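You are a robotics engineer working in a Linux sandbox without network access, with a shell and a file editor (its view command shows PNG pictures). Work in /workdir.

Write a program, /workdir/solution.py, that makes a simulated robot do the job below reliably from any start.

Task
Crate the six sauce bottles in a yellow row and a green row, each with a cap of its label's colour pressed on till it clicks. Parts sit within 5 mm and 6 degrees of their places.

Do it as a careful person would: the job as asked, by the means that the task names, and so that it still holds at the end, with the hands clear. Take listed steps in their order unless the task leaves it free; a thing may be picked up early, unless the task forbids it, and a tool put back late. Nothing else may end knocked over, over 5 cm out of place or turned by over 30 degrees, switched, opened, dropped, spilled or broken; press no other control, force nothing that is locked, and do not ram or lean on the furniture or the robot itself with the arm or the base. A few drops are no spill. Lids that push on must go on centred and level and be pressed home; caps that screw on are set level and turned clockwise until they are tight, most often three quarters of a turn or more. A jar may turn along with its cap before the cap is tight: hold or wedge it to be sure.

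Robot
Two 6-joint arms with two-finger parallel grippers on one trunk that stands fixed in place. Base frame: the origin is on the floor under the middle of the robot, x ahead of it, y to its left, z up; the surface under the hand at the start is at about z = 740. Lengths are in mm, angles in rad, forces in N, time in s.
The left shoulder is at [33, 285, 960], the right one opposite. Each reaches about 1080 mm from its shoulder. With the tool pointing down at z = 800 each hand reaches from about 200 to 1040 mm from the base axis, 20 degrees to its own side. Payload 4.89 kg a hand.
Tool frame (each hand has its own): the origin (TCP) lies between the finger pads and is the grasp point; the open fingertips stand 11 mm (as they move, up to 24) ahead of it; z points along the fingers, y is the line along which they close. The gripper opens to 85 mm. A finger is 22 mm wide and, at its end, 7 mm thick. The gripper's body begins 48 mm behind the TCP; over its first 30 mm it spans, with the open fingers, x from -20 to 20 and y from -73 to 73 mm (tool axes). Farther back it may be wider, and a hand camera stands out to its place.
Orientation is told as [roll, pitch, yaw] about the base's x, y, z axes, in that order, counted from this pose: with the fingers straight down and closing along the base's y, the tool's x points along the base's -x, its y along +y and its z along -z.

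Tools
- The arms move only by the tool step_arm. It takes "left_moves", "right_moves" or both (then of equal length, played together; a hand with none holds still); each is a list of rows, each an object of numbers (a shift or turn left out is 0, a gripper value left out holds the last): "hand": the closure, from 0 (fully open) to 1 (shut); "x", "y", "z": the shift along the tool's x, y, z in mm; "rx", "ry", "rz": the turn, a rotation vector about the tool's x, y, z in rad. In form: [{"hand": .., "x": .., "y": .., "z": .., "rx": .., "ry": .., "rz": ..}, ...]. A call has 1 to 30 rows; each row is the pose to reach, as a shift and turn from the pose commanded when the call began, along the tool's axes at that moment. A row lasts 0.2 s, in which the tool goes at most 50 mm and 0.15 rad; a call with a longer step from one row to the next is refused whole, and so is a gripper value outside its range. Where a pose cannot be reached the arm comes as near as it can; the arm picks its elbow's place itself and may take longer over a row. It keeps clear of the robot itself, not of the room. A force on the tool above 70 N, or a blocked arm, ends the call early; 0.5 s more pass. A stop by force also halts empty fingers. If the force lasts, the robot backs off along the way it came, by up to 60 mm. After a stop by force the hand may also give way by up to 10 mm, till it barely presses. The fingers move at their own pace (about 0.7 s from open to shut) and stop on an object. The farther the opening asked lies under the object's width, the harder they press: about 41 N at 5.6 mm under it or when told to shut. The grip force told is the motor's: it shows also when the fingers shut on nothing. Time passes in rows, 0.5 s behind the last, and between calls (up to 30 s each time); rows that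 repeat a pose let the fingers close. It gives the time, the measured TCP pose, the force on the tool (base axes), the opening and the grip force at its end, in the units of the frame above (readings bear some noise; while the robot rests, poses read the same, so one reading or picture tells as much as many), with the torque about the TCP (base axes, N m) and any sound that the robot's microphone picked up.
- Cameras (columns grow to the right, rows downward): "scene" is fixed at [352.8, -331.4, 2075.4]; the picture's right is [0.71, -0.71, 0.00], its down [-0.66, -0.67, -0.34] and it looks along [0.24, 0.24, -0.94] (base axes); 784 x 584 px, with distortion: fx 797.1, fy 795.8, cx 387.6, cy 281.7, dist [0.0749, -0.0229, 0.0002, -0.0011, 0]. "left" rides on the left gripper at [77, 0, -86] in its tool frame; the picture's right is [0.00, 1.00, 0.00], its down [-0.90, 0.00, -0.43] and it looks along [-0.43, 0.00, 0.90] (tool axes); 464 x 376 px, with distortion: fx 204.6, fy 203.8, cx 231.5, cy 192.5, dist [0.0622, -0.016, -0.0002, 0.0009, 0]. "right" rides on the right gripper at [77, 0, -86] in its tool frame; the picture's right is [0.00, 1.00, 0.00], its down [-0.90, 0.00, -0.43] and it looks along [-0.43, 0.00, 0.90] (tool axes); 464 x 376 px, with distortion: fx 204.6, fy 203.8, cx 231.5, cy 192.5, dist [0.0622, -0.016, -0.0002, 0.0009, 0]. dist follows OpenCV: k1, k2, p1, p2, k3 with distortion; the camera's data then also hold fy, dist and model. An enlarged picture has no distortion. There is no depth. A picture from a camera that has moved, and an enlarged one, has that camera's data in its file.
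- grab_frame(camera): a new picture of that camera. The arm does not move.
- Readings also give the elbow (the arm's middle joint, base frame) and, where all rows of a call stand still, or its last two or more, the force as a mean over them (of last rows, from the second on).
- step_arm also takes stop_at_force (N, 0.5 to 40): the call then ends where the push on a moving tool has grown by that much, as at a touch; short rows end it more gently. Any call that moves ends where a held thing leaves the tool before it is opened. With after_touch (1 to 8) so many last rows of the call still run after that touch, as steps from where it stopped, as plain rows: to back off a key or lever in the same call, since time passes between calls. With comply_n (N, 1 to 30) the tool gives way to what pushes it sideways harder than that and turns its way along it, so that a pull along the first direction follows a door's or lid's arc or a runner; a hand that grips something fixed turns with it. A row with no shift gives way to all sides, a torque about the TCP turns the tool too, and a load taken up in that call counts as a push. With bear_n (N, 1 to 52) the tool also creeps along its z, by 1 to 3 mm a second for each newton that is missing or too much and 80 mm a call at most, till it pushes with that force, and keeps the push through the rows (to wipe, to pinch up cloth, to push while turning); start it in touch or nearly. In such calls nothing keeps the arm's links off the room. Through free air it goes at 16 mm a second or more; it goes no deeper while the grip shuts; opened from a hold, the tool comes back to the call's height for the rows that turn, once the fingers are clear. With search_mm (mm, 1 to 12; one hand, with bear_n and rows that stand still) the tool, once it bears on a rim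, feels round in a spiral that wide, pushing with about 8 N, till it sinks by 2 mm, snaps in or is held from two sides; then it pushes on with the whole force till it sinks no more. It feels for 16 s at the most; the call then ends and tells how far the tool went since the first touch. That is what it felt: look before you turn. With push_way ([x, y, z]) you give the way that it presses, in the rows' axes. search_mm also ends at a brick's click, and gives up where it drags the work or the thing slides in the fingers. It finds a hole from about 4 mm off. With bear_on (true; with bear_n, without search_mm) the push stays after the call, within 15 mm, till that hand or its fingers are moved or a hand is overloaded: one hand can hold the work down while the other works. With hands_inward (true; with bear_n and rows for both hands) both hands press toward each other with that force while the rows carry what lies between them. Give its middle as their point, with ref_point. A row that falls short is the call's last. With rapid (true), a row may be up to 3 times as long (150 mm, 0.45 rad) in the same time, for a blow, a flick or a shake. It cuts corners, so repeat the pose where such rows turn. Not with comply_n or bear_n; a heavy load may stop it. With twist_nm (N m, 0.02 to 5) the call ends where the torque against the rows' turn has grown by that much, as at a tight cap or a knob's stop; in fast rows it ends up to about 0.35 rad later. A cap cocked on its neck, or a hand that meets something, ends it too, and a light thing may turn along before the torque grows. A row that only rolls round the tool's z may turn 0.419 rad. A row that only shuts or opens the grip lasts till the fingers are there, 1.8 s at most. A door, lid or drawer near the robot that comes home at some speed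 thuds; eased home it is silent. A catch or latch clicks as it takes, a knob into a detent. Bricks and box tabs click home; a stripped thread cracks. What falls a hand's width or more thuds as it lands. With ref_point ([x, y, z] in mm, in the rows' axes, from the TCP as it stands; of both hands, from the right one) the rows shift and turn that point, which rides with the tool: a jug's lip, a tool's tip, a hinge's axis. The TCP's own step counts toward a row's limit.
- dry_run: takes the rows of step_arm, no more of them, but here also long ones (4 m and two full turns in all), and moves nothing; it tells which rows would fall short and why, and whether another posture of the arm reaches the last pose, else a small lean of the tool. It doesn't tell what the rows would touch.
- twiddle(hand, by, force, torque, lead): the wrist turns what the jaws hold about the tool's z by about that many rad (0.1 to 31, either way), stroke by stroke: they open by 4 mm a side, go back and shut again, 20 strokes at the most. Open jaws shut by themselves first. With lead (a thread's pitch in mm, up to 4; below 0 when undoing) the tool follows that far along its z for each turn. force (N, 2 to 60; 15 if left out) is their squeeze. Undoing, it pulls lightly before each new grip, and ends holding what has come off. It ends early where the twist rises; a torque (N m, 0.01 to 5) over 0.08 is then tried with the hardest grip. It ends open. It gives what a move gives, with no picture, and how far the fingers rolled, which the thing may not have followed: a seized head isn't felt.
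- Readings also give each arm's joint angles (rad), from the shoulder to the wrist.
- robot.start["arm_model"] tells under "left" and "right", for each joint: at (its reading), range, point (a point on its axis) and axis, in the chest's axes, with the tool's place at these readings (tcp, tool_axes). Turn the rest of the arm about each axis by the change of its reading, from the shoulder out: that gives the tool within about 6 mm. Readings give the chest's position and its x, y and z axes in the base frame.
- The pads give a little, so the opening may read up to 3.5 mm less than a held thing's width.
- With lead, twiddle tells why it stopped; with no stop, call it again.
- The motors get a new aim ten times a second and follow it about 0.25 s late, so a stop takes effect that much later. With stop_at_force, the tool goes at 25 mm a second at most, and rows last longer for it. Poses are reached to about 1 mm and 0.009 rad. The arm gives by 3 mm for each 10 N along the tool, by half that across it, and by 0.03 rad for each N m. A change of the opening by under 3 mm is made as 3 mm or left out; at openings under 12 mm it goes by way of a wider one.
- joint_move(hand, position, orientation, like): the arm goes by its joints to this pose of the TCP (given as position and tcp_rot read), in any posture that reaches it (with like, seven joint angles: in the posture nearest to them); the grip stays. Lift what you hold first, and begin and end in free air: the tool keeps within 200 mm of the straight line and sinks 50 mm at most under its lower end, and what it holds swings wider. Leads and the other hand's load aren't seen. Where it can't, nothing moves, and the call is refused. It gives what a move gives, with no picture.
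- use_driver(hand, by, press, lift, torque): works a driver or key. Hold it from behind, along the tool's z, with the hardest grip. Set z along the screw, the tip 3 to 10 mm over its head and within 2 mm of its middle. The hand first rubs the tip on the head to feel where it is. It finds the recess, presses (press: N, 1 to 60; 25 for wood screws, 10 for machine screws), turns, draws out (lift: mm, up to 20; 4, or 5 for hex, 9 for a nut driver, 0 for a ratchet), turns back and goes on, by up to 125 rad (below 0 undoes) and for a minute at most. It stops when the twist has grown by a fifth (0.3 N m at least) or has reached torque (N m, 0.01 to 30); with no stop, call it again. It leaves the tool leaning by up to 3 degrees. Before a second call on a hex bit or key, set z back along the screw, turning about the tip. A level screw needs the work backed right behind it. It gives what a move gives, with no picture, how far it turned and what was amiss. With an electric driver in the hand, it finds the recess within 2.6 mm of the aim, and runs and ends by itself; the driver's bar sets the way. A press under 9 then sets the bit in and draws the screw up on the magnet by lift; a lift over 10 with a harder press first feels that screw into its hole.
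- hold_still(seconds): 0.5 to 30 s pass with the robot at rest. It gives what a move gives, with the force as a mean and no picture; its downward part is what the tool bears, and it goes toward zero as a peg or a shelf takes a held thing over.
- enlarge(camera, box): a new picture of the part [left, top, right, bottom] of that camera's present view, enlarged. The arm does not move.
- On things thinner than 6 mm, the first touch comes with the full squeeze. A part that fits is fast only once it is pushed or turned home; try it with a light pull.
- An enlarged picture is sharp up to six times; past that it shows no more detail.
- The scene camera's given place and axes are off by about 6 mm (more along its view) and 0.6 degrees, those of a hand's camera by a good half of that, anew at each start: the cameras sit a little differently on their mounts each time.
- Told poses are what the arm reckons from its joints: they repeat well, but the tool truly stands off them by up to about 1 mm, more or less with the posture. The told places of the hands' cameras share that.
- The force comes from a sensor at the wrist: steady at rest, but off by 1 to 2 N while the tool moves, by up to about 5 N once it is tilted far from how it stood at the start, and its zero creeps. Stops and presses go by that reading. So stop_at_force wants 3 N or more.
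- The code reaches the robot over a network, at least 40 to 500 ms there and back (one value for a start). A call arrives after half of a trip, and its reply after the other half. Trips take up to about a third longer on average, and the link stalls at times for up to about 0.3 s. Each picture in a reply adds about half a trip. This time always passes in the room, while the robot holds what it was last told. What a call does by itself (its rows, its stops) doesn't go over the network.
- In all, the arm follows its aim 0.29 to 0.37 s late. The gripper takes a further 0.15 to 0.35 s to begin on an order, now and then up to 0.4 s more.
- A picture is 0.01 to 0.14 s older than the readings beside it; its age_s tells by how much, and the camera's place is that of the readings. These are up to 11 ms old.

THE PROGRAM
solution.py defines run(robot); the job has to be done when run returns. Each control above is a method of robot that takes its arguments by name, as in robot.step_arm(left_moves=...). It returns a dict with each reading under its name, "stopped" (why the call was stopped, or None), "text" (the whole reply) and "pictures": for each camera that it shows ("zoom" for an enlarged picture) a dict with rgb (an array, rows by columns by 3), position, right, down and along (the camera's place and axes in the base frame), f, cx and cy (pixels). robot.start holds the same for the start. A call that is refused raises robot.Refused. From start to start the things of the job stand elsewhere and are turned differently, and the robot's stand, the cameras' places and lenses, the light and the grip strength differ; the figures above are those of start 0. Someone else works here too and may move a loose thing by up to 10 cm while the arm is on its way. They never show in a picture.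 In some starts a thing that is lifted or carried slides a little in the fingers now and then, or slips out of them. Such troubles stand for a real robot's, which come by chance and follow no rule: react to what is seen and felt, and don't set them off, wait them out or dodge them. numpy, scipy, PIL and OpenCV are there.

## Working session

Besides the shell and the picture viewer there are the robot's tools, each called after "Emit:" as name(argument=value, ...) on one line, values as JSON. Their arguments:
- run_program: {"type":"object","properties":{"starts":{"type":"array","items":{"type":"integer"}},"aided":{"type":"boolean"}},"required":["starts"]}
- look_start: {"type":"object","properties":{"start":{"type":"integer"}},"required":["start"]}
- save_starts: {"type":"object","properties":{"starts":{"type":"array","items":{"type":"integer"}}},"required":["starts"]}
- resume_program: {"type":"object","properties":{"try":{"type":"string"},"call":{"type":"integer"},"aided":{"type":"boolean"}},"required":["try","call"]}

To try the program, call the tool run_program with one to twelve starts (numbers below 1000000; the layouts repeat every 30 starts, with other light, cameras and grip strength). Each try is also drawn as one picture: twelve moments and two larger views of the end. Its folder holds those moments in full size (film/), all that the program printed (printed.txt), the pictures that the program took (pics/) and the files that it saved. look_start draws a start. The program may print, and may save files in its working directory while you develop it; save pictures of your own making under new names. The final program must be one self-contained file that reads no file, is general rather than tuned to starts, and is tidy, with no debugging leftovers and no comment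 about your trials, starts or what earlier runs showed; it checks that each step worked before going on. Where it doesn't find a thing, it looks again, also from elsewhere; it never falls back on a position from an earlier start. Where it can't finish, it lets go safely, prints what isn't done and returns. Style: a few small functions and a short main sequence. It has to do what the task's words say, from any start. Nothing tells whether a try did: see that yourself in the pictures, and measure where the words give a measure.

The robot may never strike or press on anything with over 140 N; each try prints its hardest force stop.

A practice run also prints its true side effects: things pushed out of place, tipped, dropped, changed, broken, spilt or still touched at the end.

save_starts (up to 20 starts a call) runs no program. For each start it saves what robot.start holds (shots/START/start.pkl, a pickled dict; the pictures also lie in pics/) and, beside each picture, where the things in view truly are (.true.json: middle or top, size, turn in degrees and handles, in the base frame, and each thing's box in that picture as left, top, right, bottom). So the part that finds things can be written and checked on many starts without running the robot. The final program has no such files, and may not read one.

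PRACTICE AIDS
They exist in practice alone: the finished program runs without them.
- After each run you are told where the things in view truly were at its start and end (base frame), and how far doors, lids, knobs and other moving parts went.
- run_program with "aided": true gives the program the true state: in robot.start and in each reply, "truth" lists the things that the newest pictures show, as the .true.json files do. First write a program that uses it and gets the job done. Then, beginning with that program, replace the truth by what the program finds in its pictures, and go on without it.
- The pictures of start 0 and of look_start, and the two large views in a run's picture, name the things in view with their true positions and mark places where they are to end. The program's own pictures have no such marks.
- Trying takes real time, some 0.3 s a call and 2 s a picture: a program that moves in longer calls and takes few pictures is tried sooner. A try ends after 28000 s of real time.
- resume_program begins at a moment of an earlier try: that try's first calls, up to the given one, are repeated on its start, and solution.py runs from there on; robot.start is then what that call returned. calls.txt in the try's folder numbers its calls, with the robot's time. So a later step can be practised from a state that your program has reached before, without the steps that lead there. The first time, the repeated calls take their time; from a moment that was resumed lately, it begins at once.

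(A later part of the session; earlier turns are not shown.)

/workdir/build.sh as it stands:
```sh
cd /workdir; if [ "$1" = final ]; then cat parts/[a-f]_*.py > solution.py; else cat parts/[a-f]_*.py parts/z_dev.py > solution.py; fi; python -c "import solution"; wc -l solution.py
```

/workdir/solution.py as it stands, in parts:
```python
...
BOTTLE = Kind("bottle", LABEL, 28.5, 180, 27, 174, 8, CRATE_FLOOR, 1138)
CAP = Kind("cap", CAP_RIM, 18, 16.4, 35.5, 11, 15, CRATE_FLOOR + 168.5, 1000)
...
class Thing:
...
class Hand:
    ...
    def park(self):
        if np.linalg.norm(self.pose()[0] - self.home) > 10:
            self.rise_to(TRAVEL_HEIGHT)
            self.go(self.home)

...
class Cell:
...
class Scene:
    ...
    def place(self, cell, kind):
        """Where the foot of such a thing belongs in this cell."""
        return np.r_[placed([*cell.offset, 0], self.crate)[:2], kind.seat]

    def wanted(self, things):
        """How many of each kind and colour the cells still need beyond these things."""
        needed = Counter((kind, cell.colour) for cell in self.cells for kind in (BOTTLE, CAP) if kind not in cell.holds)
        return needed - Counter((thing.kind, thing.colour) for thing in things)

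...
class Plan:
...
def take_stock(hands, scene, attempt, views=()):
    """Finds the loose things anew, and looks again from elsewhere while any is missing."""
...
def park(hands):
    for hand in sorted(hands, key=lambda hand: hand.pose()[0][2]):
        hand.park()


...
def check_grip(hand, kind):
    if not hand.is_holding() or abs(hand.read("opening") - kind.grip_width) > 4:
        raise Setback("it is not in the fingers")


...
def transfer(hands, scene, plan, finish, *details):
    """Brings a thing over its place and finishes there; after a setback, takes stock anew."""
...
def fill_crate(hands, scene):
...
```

```bash
cd /workdir; cat > parts/y_wedge.py <<'EOF'


# ======== development: go on from call 290 of 023_start142
def run(robot):
    first = robot.start
    class Resumed:
        start = dict(first, pictures={n: robot.grab_frame(camera=n)['pictures'][n] for n in ('left', 'right')})
        def __getattr__(s, k): return getattr(robot, k)
    r = Resumed()
    hands, scene = [Hand(r, "left"), Hand(r, "right")], Scene()
    hands[0].error[:] = [3.668, 0.185, 3.392, 6.175, -2.396, 0.419]
    hands[1].error[:] = [-3.252, 1.409, 0.109, 2.533, 2.971, -4.046]
    hands[0].squeeze = 39.0
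    scene.crate, scene.leaflet = np.array([593.81, 23.91, 0.0933]), np.array([780.0, 108.0, 0.052])
    scene.cells = [Cell(c, (66.0 * u, v), [BOTTLE]) for c, v in (("green", -33.0), ("yellow", 33.0)) for u in (1, 0, -1)]
    for cell in scene.cells[:4]:
        cell.holds.append(CAP); cell.pressed = True
    scene.loose = [Thing(CAP, "yellow", np.array([466.5, 221.0]) + JIGGLE), Thing(CAP, "yellow", np.array([687.0, -119.0]))]
    plan = Plan(0, hands[0], scene.loose[0], scene.place(scene.cells[4], CAP), 0.0, -0.459, -0.6, np.array([0, 0, 26.0]))
    g = globals(); real = g['pick'], g['carry']
    g['pick'], g['carry'] = (lambda p: False), (lambda p: (g.update(pick=real[0], carry=real[1]), check_grip(p.hand, CAP)))
    transfer(hands, scene, plan, cap_bottle, scene.cells[4])
    fill_crate(hands, scene)
    if scene.wanted([]):
        take_stock(hands, scene, attempt=0)
        fill_crate(hands, scene)
    park(hands)
    print('pressed', [c.pressed for c in scene.cells])
JIGGLE = np.array([0, 0])
EOF
cat parts/[a-f]_*.py parts/y_wedge.py parts/z_dev.py > solution.py; python -c "import solution"
```

```text
(no output)
```

Emit:
resume_program(try="023_start142", call=290)

```text
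start 142: the program ran to its end; ended at 614 s after 40 calls; force stops 0; side effects: none; picture: runs/028_start142/film.png
truly, at the start (base frame, mm): bottle crate middle [594.0, 24.0, 781.0], turned 5.0 degrees; yellow label sauce bottle middle [576.0, 202.0, 830.0], turned -37.0 degrees; yellow label sauce bottle middle [598.0, -131.0, 830.0], turned -71.0 degrees; yellow label sauce bottle middle [672.0, 260.0, 830.0], turned -173.0 degrees; green label sauce bottle middle [833.0, -219.0, 830.0], turned 16.0 degrees; green label sauce bottle middle [760.0, 395.0, 830.0], turned 178.0 degrees; green label sauce bottle middle [600.0, -311.0, 830.0], turned 72.0 degrees; yellow bottle cap middle [466.0, 221.0, 748.0], turned -50.0 degrees; yellow bottle cap middle [687.0, -119.0, 748.0], turned -60.0 degrees; yellow bottle cap middle [533.0, 323.0, 748.0], turned -14.0 degrees; green bottle cap middle [362.0, 46.0, 748.0], turned -170.0 degrees; green bottle cap middle [410.0, 347.0, 748.0], turned -82.0 degrees; green bottle cap middle [748.0, -237.0, 748.0], turned -66.0 degrees; leaflet middle [875.0, 111.0, 873.0], turned -88.0 degrees
truly, at the end (base frame, mm): bottle crate middle [594.0, 24.0, 781.0], turned 5.0 degrees; yellow label sauce bottle middle [589.0, 59.0, 838.0], turned -49.0 degrees; yellow label sauce bottle middle [525.0, 51.0, 838.0], turned -64.0 degrees; yellow label sauce bottle middle [656.0, 65.0, 838.0], turned 156.0 degrees; green label sauce bottle middle [530.0, -17.0, 838.0], turned 41.0 degrees; green label sauce bottle middle [661.0, -2.0, 838.0], turned 146.0 degrees; green label sauce bottle middle [596.0, -9.0, 838.0], turned 102.0 degrees; yellow bottle cap middle [589.0, 59.0, 923.0], turned -58.0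 degrees; yellow bottle cap middle [525.0, 51.0, 923.0], turned -55.0 degrees; yellow bottle cap middle [656.0, 65.0, 923.0], turned -48.0 degrees; green bottle cap middle [596.0, -9.0, 923.0], turned -158.0 degrees; green bottle cap middle [530.0, -17.0, 923.0], turned 137.0 degrees; green bottle cap middle [661.0, -2.0, 923.0], turned -46.0 degrees
```

```bash
cd /workdir; cut -c1-210 runs/028_start142/printed.txt | grep -v '^ *$' | head -70; tail -45 runs/028_start142/calls.txt | tr '\n' ';'
```

```text
    lower_cap l 543.8 [ 590.7   56.8 1007.8] [-0.001 -0.002 -0.604] F [ 0.3 -0.3 -0.1] o 35.3 40.1   
   locate #0 0.99 [588.7  58.3 748. ] 
    lower_cap l 545.8 [589.   58.5 966. ] [-0.001 -0.002 -0.604] F [ 0.5 -0.1  0.4] o 35.3 39.7   
    lower_cap l 548.8 [589.5  58.2 942.2] [-0.001 -0.002 -0.604] F [ 0.3 -0.3  1.3] o 35.3 39.5  stopped in row 11 (left hand): the force on the tool changed by as much as was asked; the commanded pose now lies
    let_go l 550.6 [589.4  58.2 942.2] [-0.001 -0.002 -0.604] F [ 0.4 -0.1  0.1] o 50.4 0.1   
    let_go l 552.0 [589.2  58.2 992.4] [-0.001 -0.002 -0.604] F [ 0.4 -0.3  0. ] o 50.4 0.0   
   locate #1 0.85 [589.1  58.5 916.5] 
    press_cap l 554.6 [589.3  58.2 992.2] [-0.001 -0.002 -0.604] F [ 0.3 -0.7 -0.1] o 0.0 32.0   
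    press_cap l 555.8 [588.9  58.7 965.1] [-0.001  0.    -0.604] F [ 0.3 -1.   0.3] o 0.0 31.9   
    press_cap l 558.5 [589.4  58.6 956.8] [-0.001 -0.002 -0.604] F [ 0.5 -0.3  1.3] o 0.0 29.5  stopped in row 9 (left hand): the force on the tool changed by as much as was asked; the commanded pose now lies o
    press_cap l 560.9 [589.7  58.3 955.2] [ 0.001 -0.004 -0.604] F [-4.2  2.4 30.1] o 0.0 30.0 30  snap
    press_cap l 562.5 [ 588.9   58.6 1006.5] [-0.001 -0.002 -0.604] F [ 0.3 -0.5  0.3] o 0.0 31.9   
   locate #2 0.73 [588.3  58.4 916.5] 
   choose_plan PLAN yellow cap [ 687. -119.] -> [525.   50.6 916.5] right merit 38 lean 0.00 yaws 0.71 0.79
    park l 567.4 [ 399.1  399.4 1149.8] [-0.005  0.     0.003] F [ 0.5 -1.1  0.2] o 0.0 32.8   
    pick r 571.5 [ 687.  -118.8  999.8] [0.002 0.002 0.707] F [ 0.1  0.8 -0.2] o 0.0 30.1   
    pick r 573.3 [ 687.4 -118.8  999.8] [0.002 0.002 0.707] F [-0.1  0.8 -0.1] o 50.4 0.1   
   locate #3 0.95 [ 688.  -119.1  740. ] 
   locate HOLLOW #3 0.09 [ 686.4 -120.1  740. ] 
    pick r 576.2 [ 688.4 -119.1  811. ] [0.002 0.002 0.707] F [ 0.1  0.7 -0.3] o 50.4 0.0   
   locate #4 0.95 [ 688.5 -119.6  740. ] 
    close_on r 579.6 [ 688.7 -120.1  766.5] [0.002 0.002 0.707] F [ 0.5  0.3 -0.2] o 50.4 0.0   
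    close_on r 581.5 [ 688.7 -120.1  766.6] [0.002 0.002 0.707] F [0.4 0.4 0.1] o 34.7 40.1   
    carry r 582.9 [ 688.5 -120.1  796.5] [0.002 0.002 0.707] F [ 0.5  1.  -1.1] o 34.7 39.7   
    carry r 585.5 [ 687.6 -119.7 1000.1] [0.002 0.002 0.707] F [-0.3  0.8 -0.7] o 34.7 40.4   
    move_over r 588.1 [524.4  50.1 999.2] [-0.002 -0.002  0.791] F [ 0.3  0.6 -0.6] o 34.7 40.4   
    lower_cap r 589.3 [ 525.3   50.5 1008.4] [-0.002 -0.003  0.791] F [ 0.1  0.4 -0.6] o 34.7 40.0   
   locate #5 0.96 [525.3  51.  748. ] 
    lower_cap r 591.2 [524.6  49.8 966.7] [-0.002 -0.003  0.791] F [ 0.2  0.8 -0.2] o 34.7 39.9   
    lower_cap r 594.3 [525.   50.9 942.9] [-0.002 -0.002  0.791] F [-0.1  1.   0.2] o 34.7 39.6  stopped in row 11 (right hand): the force on the tool changed by as much as was asked; the commanded pose now lie
    let_go r 596.1 [525.   50.9 942.9] [-0.002 -0.002  0.791] F [ 0.3  0.7 -0.2] o 50.1 0.0   
    let_go r 597.5 [524.9  50.8 993. ] [-0.002 -0.003  0.791] F [ 0.   0.8 -1.2] o 50.1 0.1   
   locate #6 0.94 [525.6  50.6 916.5] 
    press_cap r 599.9 [524.8  50.8 992.8] [-0.002 -0.002  0.791] F [ 0.   0.9 -0.9] o 0.0 32.0   
    press_cap r 601.1 [525.6  49.9 964.8] [-0.002 -0.002  0.791] F [ 0.2  1.  -0.3] o 0.0 32.3   
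    press_cap r 603.8 [525.7  50.  957.7] [-0.002 -0.002  0.791] F [-0.3  1.   0.5] o 0.0 29.8  stopped in row 9 (right hand): the force on the tool changed by as much as was asked; the commanded pose now lies 
    press_cap r 606.2 [525.8  51.  955.8] [-0.003 -0.007  0.793] F [-3.8 -2.  30.7] o 0.0 29.7 30  snap
    press_cap r 607.8 [ 525.8   51.  1005.9] [-0.002 -0.004  0.791] F [ 0.4  1.3 -0.7] o 0.0 31.7   
   locate #7 0.94 [525.2  50.5 916.5] 
    park r 613.5 [ 400.8 -400.3 1151.4] [0.    0.005 0.007] F [-0.3  1.  -0.8] o 0.0 31.8   
pressed [True, True, True, True, np.True_, np.True_]
.
286 533.2 s step_arm;287 535.0 s step_arm;288 536.4 s step_arm;289 539.0 s step_arm;290 541.6 s step_arm;291 542.0 s grab_frame;292 542.5 s grab_frame;293 543.8 s step_arm;294 544.2 s enlarge;295 545.8 s step_arm;296 548.8 s step_arm;297 550.6 s step_arm;298 552.0 s step_arm;299 552.3 s enlarge;300 554.6 s step_arm;301 555.8 s step_arm;302 558.5 s step_arm;303 560.9 s step_arm;304 562.5 s step_arm;305 562.9 s enlarge;306 567.4 s step_arm;307 571.5 s step_arm;308 573.3 s step_arm;309 573.6 s enlarge;310 576.2 s step_arm;311 576.5 s enlarge;312 579.6 s step_arm;313 581.5 s step_arm;314 582.9 s step_arm;315 585.5 s step_arm;316 588.1 s step_arm;317 589.3 s step_arm;318 589.6 s enlarge;319 591.2 s step_arm;320 594.3 s step_arm;321 596.1 s step_arm;322 597.5 s step_arm;323 597.9 s enlarge;324 599.9 s step_arm;325 601.1 s step_arm;326 603.8 s step_arm;327 606.2 s step_arm;328 607.8 s step_arm;329 608.1 s enlarge;330 613.5 s step_arm;
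```

Emit:
resume_program(try="023_start142", call=291)

```text
start 142: the program ran to its end; ended at 708 s after 88 calls; force stops 0; side effects: none; picture: runs/029_start142/film.png
truly, at the start (base frame, mm): bottle crate middle [594.0, 24.0, 781.0], turned 5.0 degrees; yellow label sauce bottle middle [576.0, 202.0, 830.0], turned -37.0 degrees; yellow label sauce bottle middle [598.0, -131.0, 830.0], turned -71.0 degrees; yellow label sauce bottle middle [672.0, 260.0, 830.0], turned -173.0 degrees; green label sauce bottle middle [833.0, -219.0, 830.0], turned 16.0 degrees; green label sauce bottle middle [760.0, 395.0, 830.0], turned 178.0 degrees; green label sauce bottle middle [600.0, -311.0, 830.0], turned 72.0 degrees; yellow bottle cap middle [466.0, 221.0, 748.0], turned -50.0 degrees; yellow bottle cap middle [687.0, -119.0, 748.0], turned -60.0 degrees; yellow bottle cap middle [533.0, 323.0, 748.0], turned -14.0 degrees; green bottle cap middle [362.0, 46.0, 748.0], turned -170.0 degrees; green bottle cap middle [410.0, 347.0, 748.0], turned -82.0 degrees; green bottle cap middle [748.0, -237.0, 748.0], turned -66.0 degrees; leaflet middle [875.0, 111.0, 873.0], turned -88.0 degrees
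truly, at the end (base frame, mm): bottle crate middle [594.0, 24.0, 781.0], turned 5.0 degrees; yellow label sauce bottle middle [589.0, 59.0, 838.0], turned -49.0 degrees; yellow label sauce bottle middle [525.0, 51.0, 838.0], turned -64.0 degrees; yellow label sauce bottle middle [656.0, 65.0, 838.0], turned 156.0 degrees; green label sauce bottle middle [530.0, -17.0, 838.0], turned 41.0 degrees; green label sauce bottle middle [661.0, -2.0, 838.0], turned 146.0 degrees; green label sauce bottle middle [596.0, -9.0, 838.0], turned 102.0 degrees; yellow bottle cap middle [589.0, 59.0, 923.0], turned 11.0 degrees; yellow bottle cap middle [525.0, 51.0, 923.0], turned -56.0 degrees; yellow bottle cap middle [656.0, 65.0, 923.0], turned -48.0 degrees; green bottle cap middle [596.0, -9.0, 923.0], turned -158.0 degrees; green bottle cap middle [530.0, -17.0, 923.0], turned 137.0 degrees; green bottle cap middle [661.0, -2.0, 923.0], turned -46.0 degrees
```

```bash
cd /workdir; cut -c1-190 runs/029_start142/printed.txt | grep -v '^ *$' | head -48
```

```text
Setback with a yellow cap: it has shifted in the fingers.
    move_over l 546.5 [466.  220.9 999.8] [ 0.005 -0.004 -0.459] F [ 0.  -0.8  0.5] o 33.3 24.3   
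    free_hand l 549.1 [466.7 220.6 793.9] [ 0.005 -0.004 -0.459] F [ 0.2 -0.3  0.7] o 33.3 23.4   
    set_down l 551.7 [466.2 220.7 762. ] [ 0.003 -0.004 -0.459] F [ 0.  -1.2  1.3] o 33.3 23.5  stopped in row 4 (left hand): the force on the tool changed by as much as was asked; the comma
    let_go l 553.5 [466.2 220.7 762. ] [ 0.003 -0.004 -0.459] F [ 0.6 -0.4  0.4] o 50.4 0.1   
    let_go l 554.9 [466.6 219.9 811.9] [ 0.005 -0.005 -0.459] F [ 0.4 -0.4  0.2] o 50.4 0.1   
    free_hand l 556.1 [466.6 219.8 811.8] [ 0.003 -0.004 -0.459] F [ 0.7 -0.1 -0.1] o 50.4 0.1   
    free_hand l 558.5 [ 466.5  220.2 1000.6] [ 0.005 -0.005 -0.459] F [-0.4 -0.5  0.2] o 50.4 0.1   
    park l 561.3 [ 400.6  400.7 1149.2] [-0.003  0.002 -0.001] F [ 0.3 -0.7  0.5] o 50.4 0.2   
   find_crate 0.29 [594.   24.    0.1] []
   fit_crate 0.13 [592.72  24.1    0.09] []
   fit_crate 0.13 [592.75  24.11   0.09] []
   find_supplies (Counter(), [('yc', 409.0, 252.0), ('yc', 687.0, -120.0)])
   choose_plan PLAN yellow cap [409. 252.] -> [590.7  56.8 916.5] left merit 40 lean 0.00 yaws -0.45 -0.60
    park r 585.0 [ 398.9 -400.7 1150.2] [ 0.     0.    -0.006] F [0.2 1.3 0. ] o 0.0 30.2   
    pick l 587.8 [409.4 251.8 999.9] [-0.002 -0.005 -0.452] F [ 0.5 -0.7  0.4] o 50.4 0.0   
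    pick l 589.0 [ 409.4  251.8 1000.2] [-0.002 -0.004 -0.452] F [ 0.5 -0.7  0. ] o 50.4 0.1   
   locate #16 0.84 [409.4 249.8 740. ] 
   locate HOLLOW #16 0.91 [408.8 250.7 740. ] 
    pick l 592.0 [408.9 249.9 810.5] [-0.002 -0.004 -0.452] F [ 0.5 -0.7  0.5] o 50.4 0.1   
   locate #17 0.90 [410.2 249.6 740. ] 
    close_on l 595.3 [410.9 250.7 765.9] [-0.002 -0.005 -0.452] F [ 0.1 -0.3  0.6] o 50.4 0.1   
    close_on l 597.6 [410.8 250.7 765.9] [ 0.    -0.005 -0.452] F [-0.1 -0.4  0.1] o 35.3 40.0   
    park l 600.5 [410.9 249.9 999.8] [-0.002 -0.004 -0.452] F [ 0.4 -0.7  0.2] o 35.3 39.7   
    park l 603.1 [ 400.4  399.3 1150.8] [0.    0.004 0.003] F [ 0.2 -0.9  0.4] o 35.3 39.7   
    turn_over l 608.1 [ 520.    -0.2 1199.5] [-1.571 -0.007  0.609] F [2.6 0.4 0.3] o 34.4 39.4   
    turn_over r 609.9 [ 399.3 -400.6 1150.1] [-0.002  0.    -0.006] F [ 0.2  1.2 -0.5] o 50.4 0.1   
    turn_over r 615.1 [ 585.7  -93.9 1200.5] [2.119 1.565 1.16 ] F [-1.7  0.6  0. ] o 50.4 0.1   
    close_on r 619.6 [ 539.4  -29.7 1199.4] [2.182 1.566 1.223] F [-0.6  0.3  0.1] o 50.4 0.1   
    close_on r 621.5 [ 539.4  -29.9 1199.4] [2.143 1.566 1.187] F [-1.5 -0.6  0.4] o 34.7 39.8   
    turn_over l 623.0 [ 520.2    0.2 1199.5] [-1.571 -0.004  0.611] F [ 2.9 -0.2  0.5] o 50.4 0.0   
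    turn_over r 624.6 [ 585.5  -95.3 1198.9] [2.18  1.565 1.222] F [-1.2  0.8 -0.3] o 34.7 39.9   
    park r 629.9 [ 400.3 -400.3 1151.5] [0.002 0.    0.003] F [-0.5  1.  -1.2] o 34.7 40.0   
    park l 634.9 [ 399.6  400.4 1149.9] [0.    0.003 0.   ] F [ 0.  -0.7  0.4] o 50.4 0.1   
    carry r 636.3 [ 400.  -400.3 1181.7] [0.002 0.002 0.003] F [ 0.2  0.8 -0.9] o 34.7 39.6   
    move_over r 641.5 [591.9  56.4 998. ] [0.    0.004 0.993] F [-0.2  0.9 -1. ] o 34.7 39.5   
    lower_cap r 642.8 [ 590.3   56.4 1007.1] [0.    0.004 0.993] F [ 0.2  0.5 -1.2] o 34.7 39.8   
   locate #18 0.72 [589.9  58.6 748. ] 
    lower_cap r 644.7 [590.4  58.7 966.2] [0.    0.004 0.993] F [ 0.2  0.7 -0.2] o 34.7 39.8   
    lower_cap r 647.6 [590.3  59.  945.3] [0.    0.004 0.993] F [-0.5  0.8  0.6] o 34.7 40.3  stopped in row 10 (right hand): the force on the tool changed by as much as was asked; the comma
    let_go r 649.2 [590.3  59.  945.4] [0.    0.004 0.993] F [ 0.1  0.3 -0.7] o 50.1 0.1   
    let_go r 650.7 [589.9  58.8 995.1] [0.    0.004 0.993] F [-0.1  1.1 -0.8] o 50.1 0.1   
   locate #19 0.98 [590.7  58.3 916.5] 
    press_cap r 653.2 [590.   58.9 995.3] [0.    0.004 0.993] F [ 0.2  0.8 -1.1] o 0.0 28.7   
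    press_cap r 654.6 [591.1  58.5 964.4] [0.    0.005 0.993] F [ 0.4  1.1 -0.7] o 0.0 29.3   
    press_cap r 657.3 [591.1  58.5 957.5] [0.    0.004 0.993] F [0.  1.1 0.6] o 0.0 29.7  stopped in row 9 (right hand): the force on the tool changed by as much as was asked; the commanded 
    press_cap r 659.7 [591.3  58.8 955.8] [-0.003 -0.002  0.993] F [-3.1 -0.9 29.3] o 0.0 29.6 30  snap
    press_cap r 661.3 [ 591.3   58.2 1005.5] [0.    0.004 0.993] F [ 0.2  0.8 -1.6] o 0.0 28.8   
```

View /workdir/runs/029_start142/film.png

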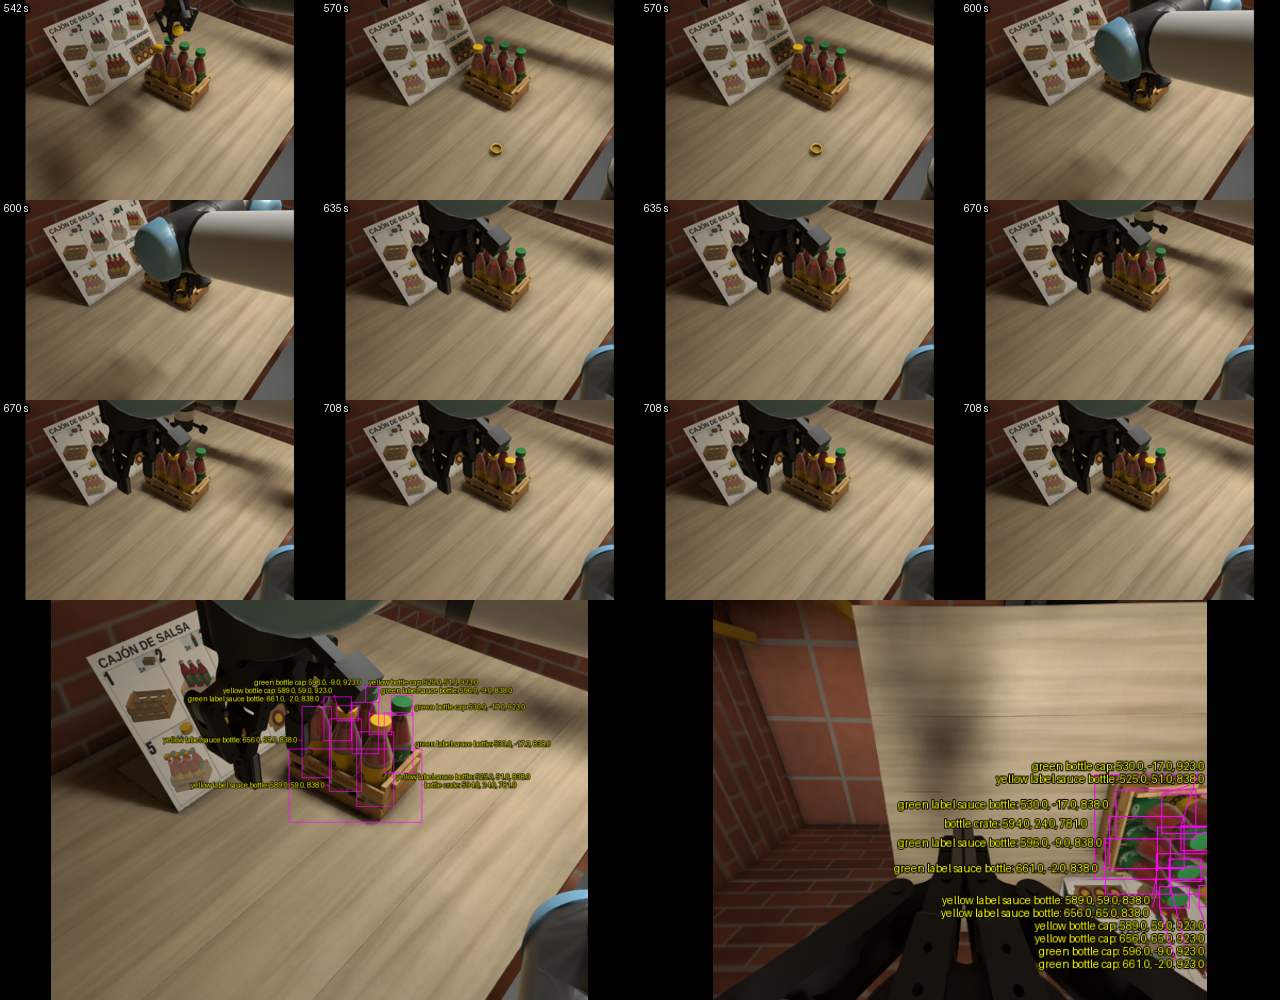

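```bash
cd /workdir; sh build.sh final; cp solution.py solution_v5.py; diff solution_v4.py solution.py; awk 'length>120' solution.py | wc -l
```

```text
986 solution.py
398c398
<         self.error, self.clicked = np.zeros(6), False
---
>         self.error, self.clicked, self.squeeze = np.zeros(6), False, 0.0
471a472
>         self.squeeze = self.read("finger_force")
741a743,744
>     if hand.read("finger_force") < 0.85 * hand.squeeze:
>         raise Setback("it has shifted in the fingers")
798,800c801,808
< def carry(plan, place, yaw):
<     """Lifts the held thing clear of all others and brings it over this place."""
<     hand, kind, axes = plan.hand, plan.thing.kind, orientation(yaw, plan.lean)
---
> def move_over(plan, place, yaw):
>     axes = orientation(yaw, plan.lean)
>     plan.hand.go(np.r_[(place - axes @ plan.held)[:2], plan.thing.kind.carry], axes)
> 
> 
> def carry(plan):
>     """Lifts the held thing clear of all others and brings it over its place."""
>     hand, kind = plan.hand, plan.thing.kind
805c813
<     hand.go(np.r_[(place - axes @ plan.held)[:2], kind.carry], axes)
---
>     move_over(plan, plan.place, plan.place_yaw)
827c835,836
<             carry(plan, plan.thing.foot(), plan.pick_yaw)
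---
>             hand.rise_to(plan.thing.kind.carry)
>             move_over(plan, plan.thing.foot(), plan.pick_yaw)
907a917,918
>     if hand.is_holding():
>         check_grip(hand, CAP)
928c939
<         carry(plan, plan.place, plan.place_yaw)
---
>         carry(plan)
0
```

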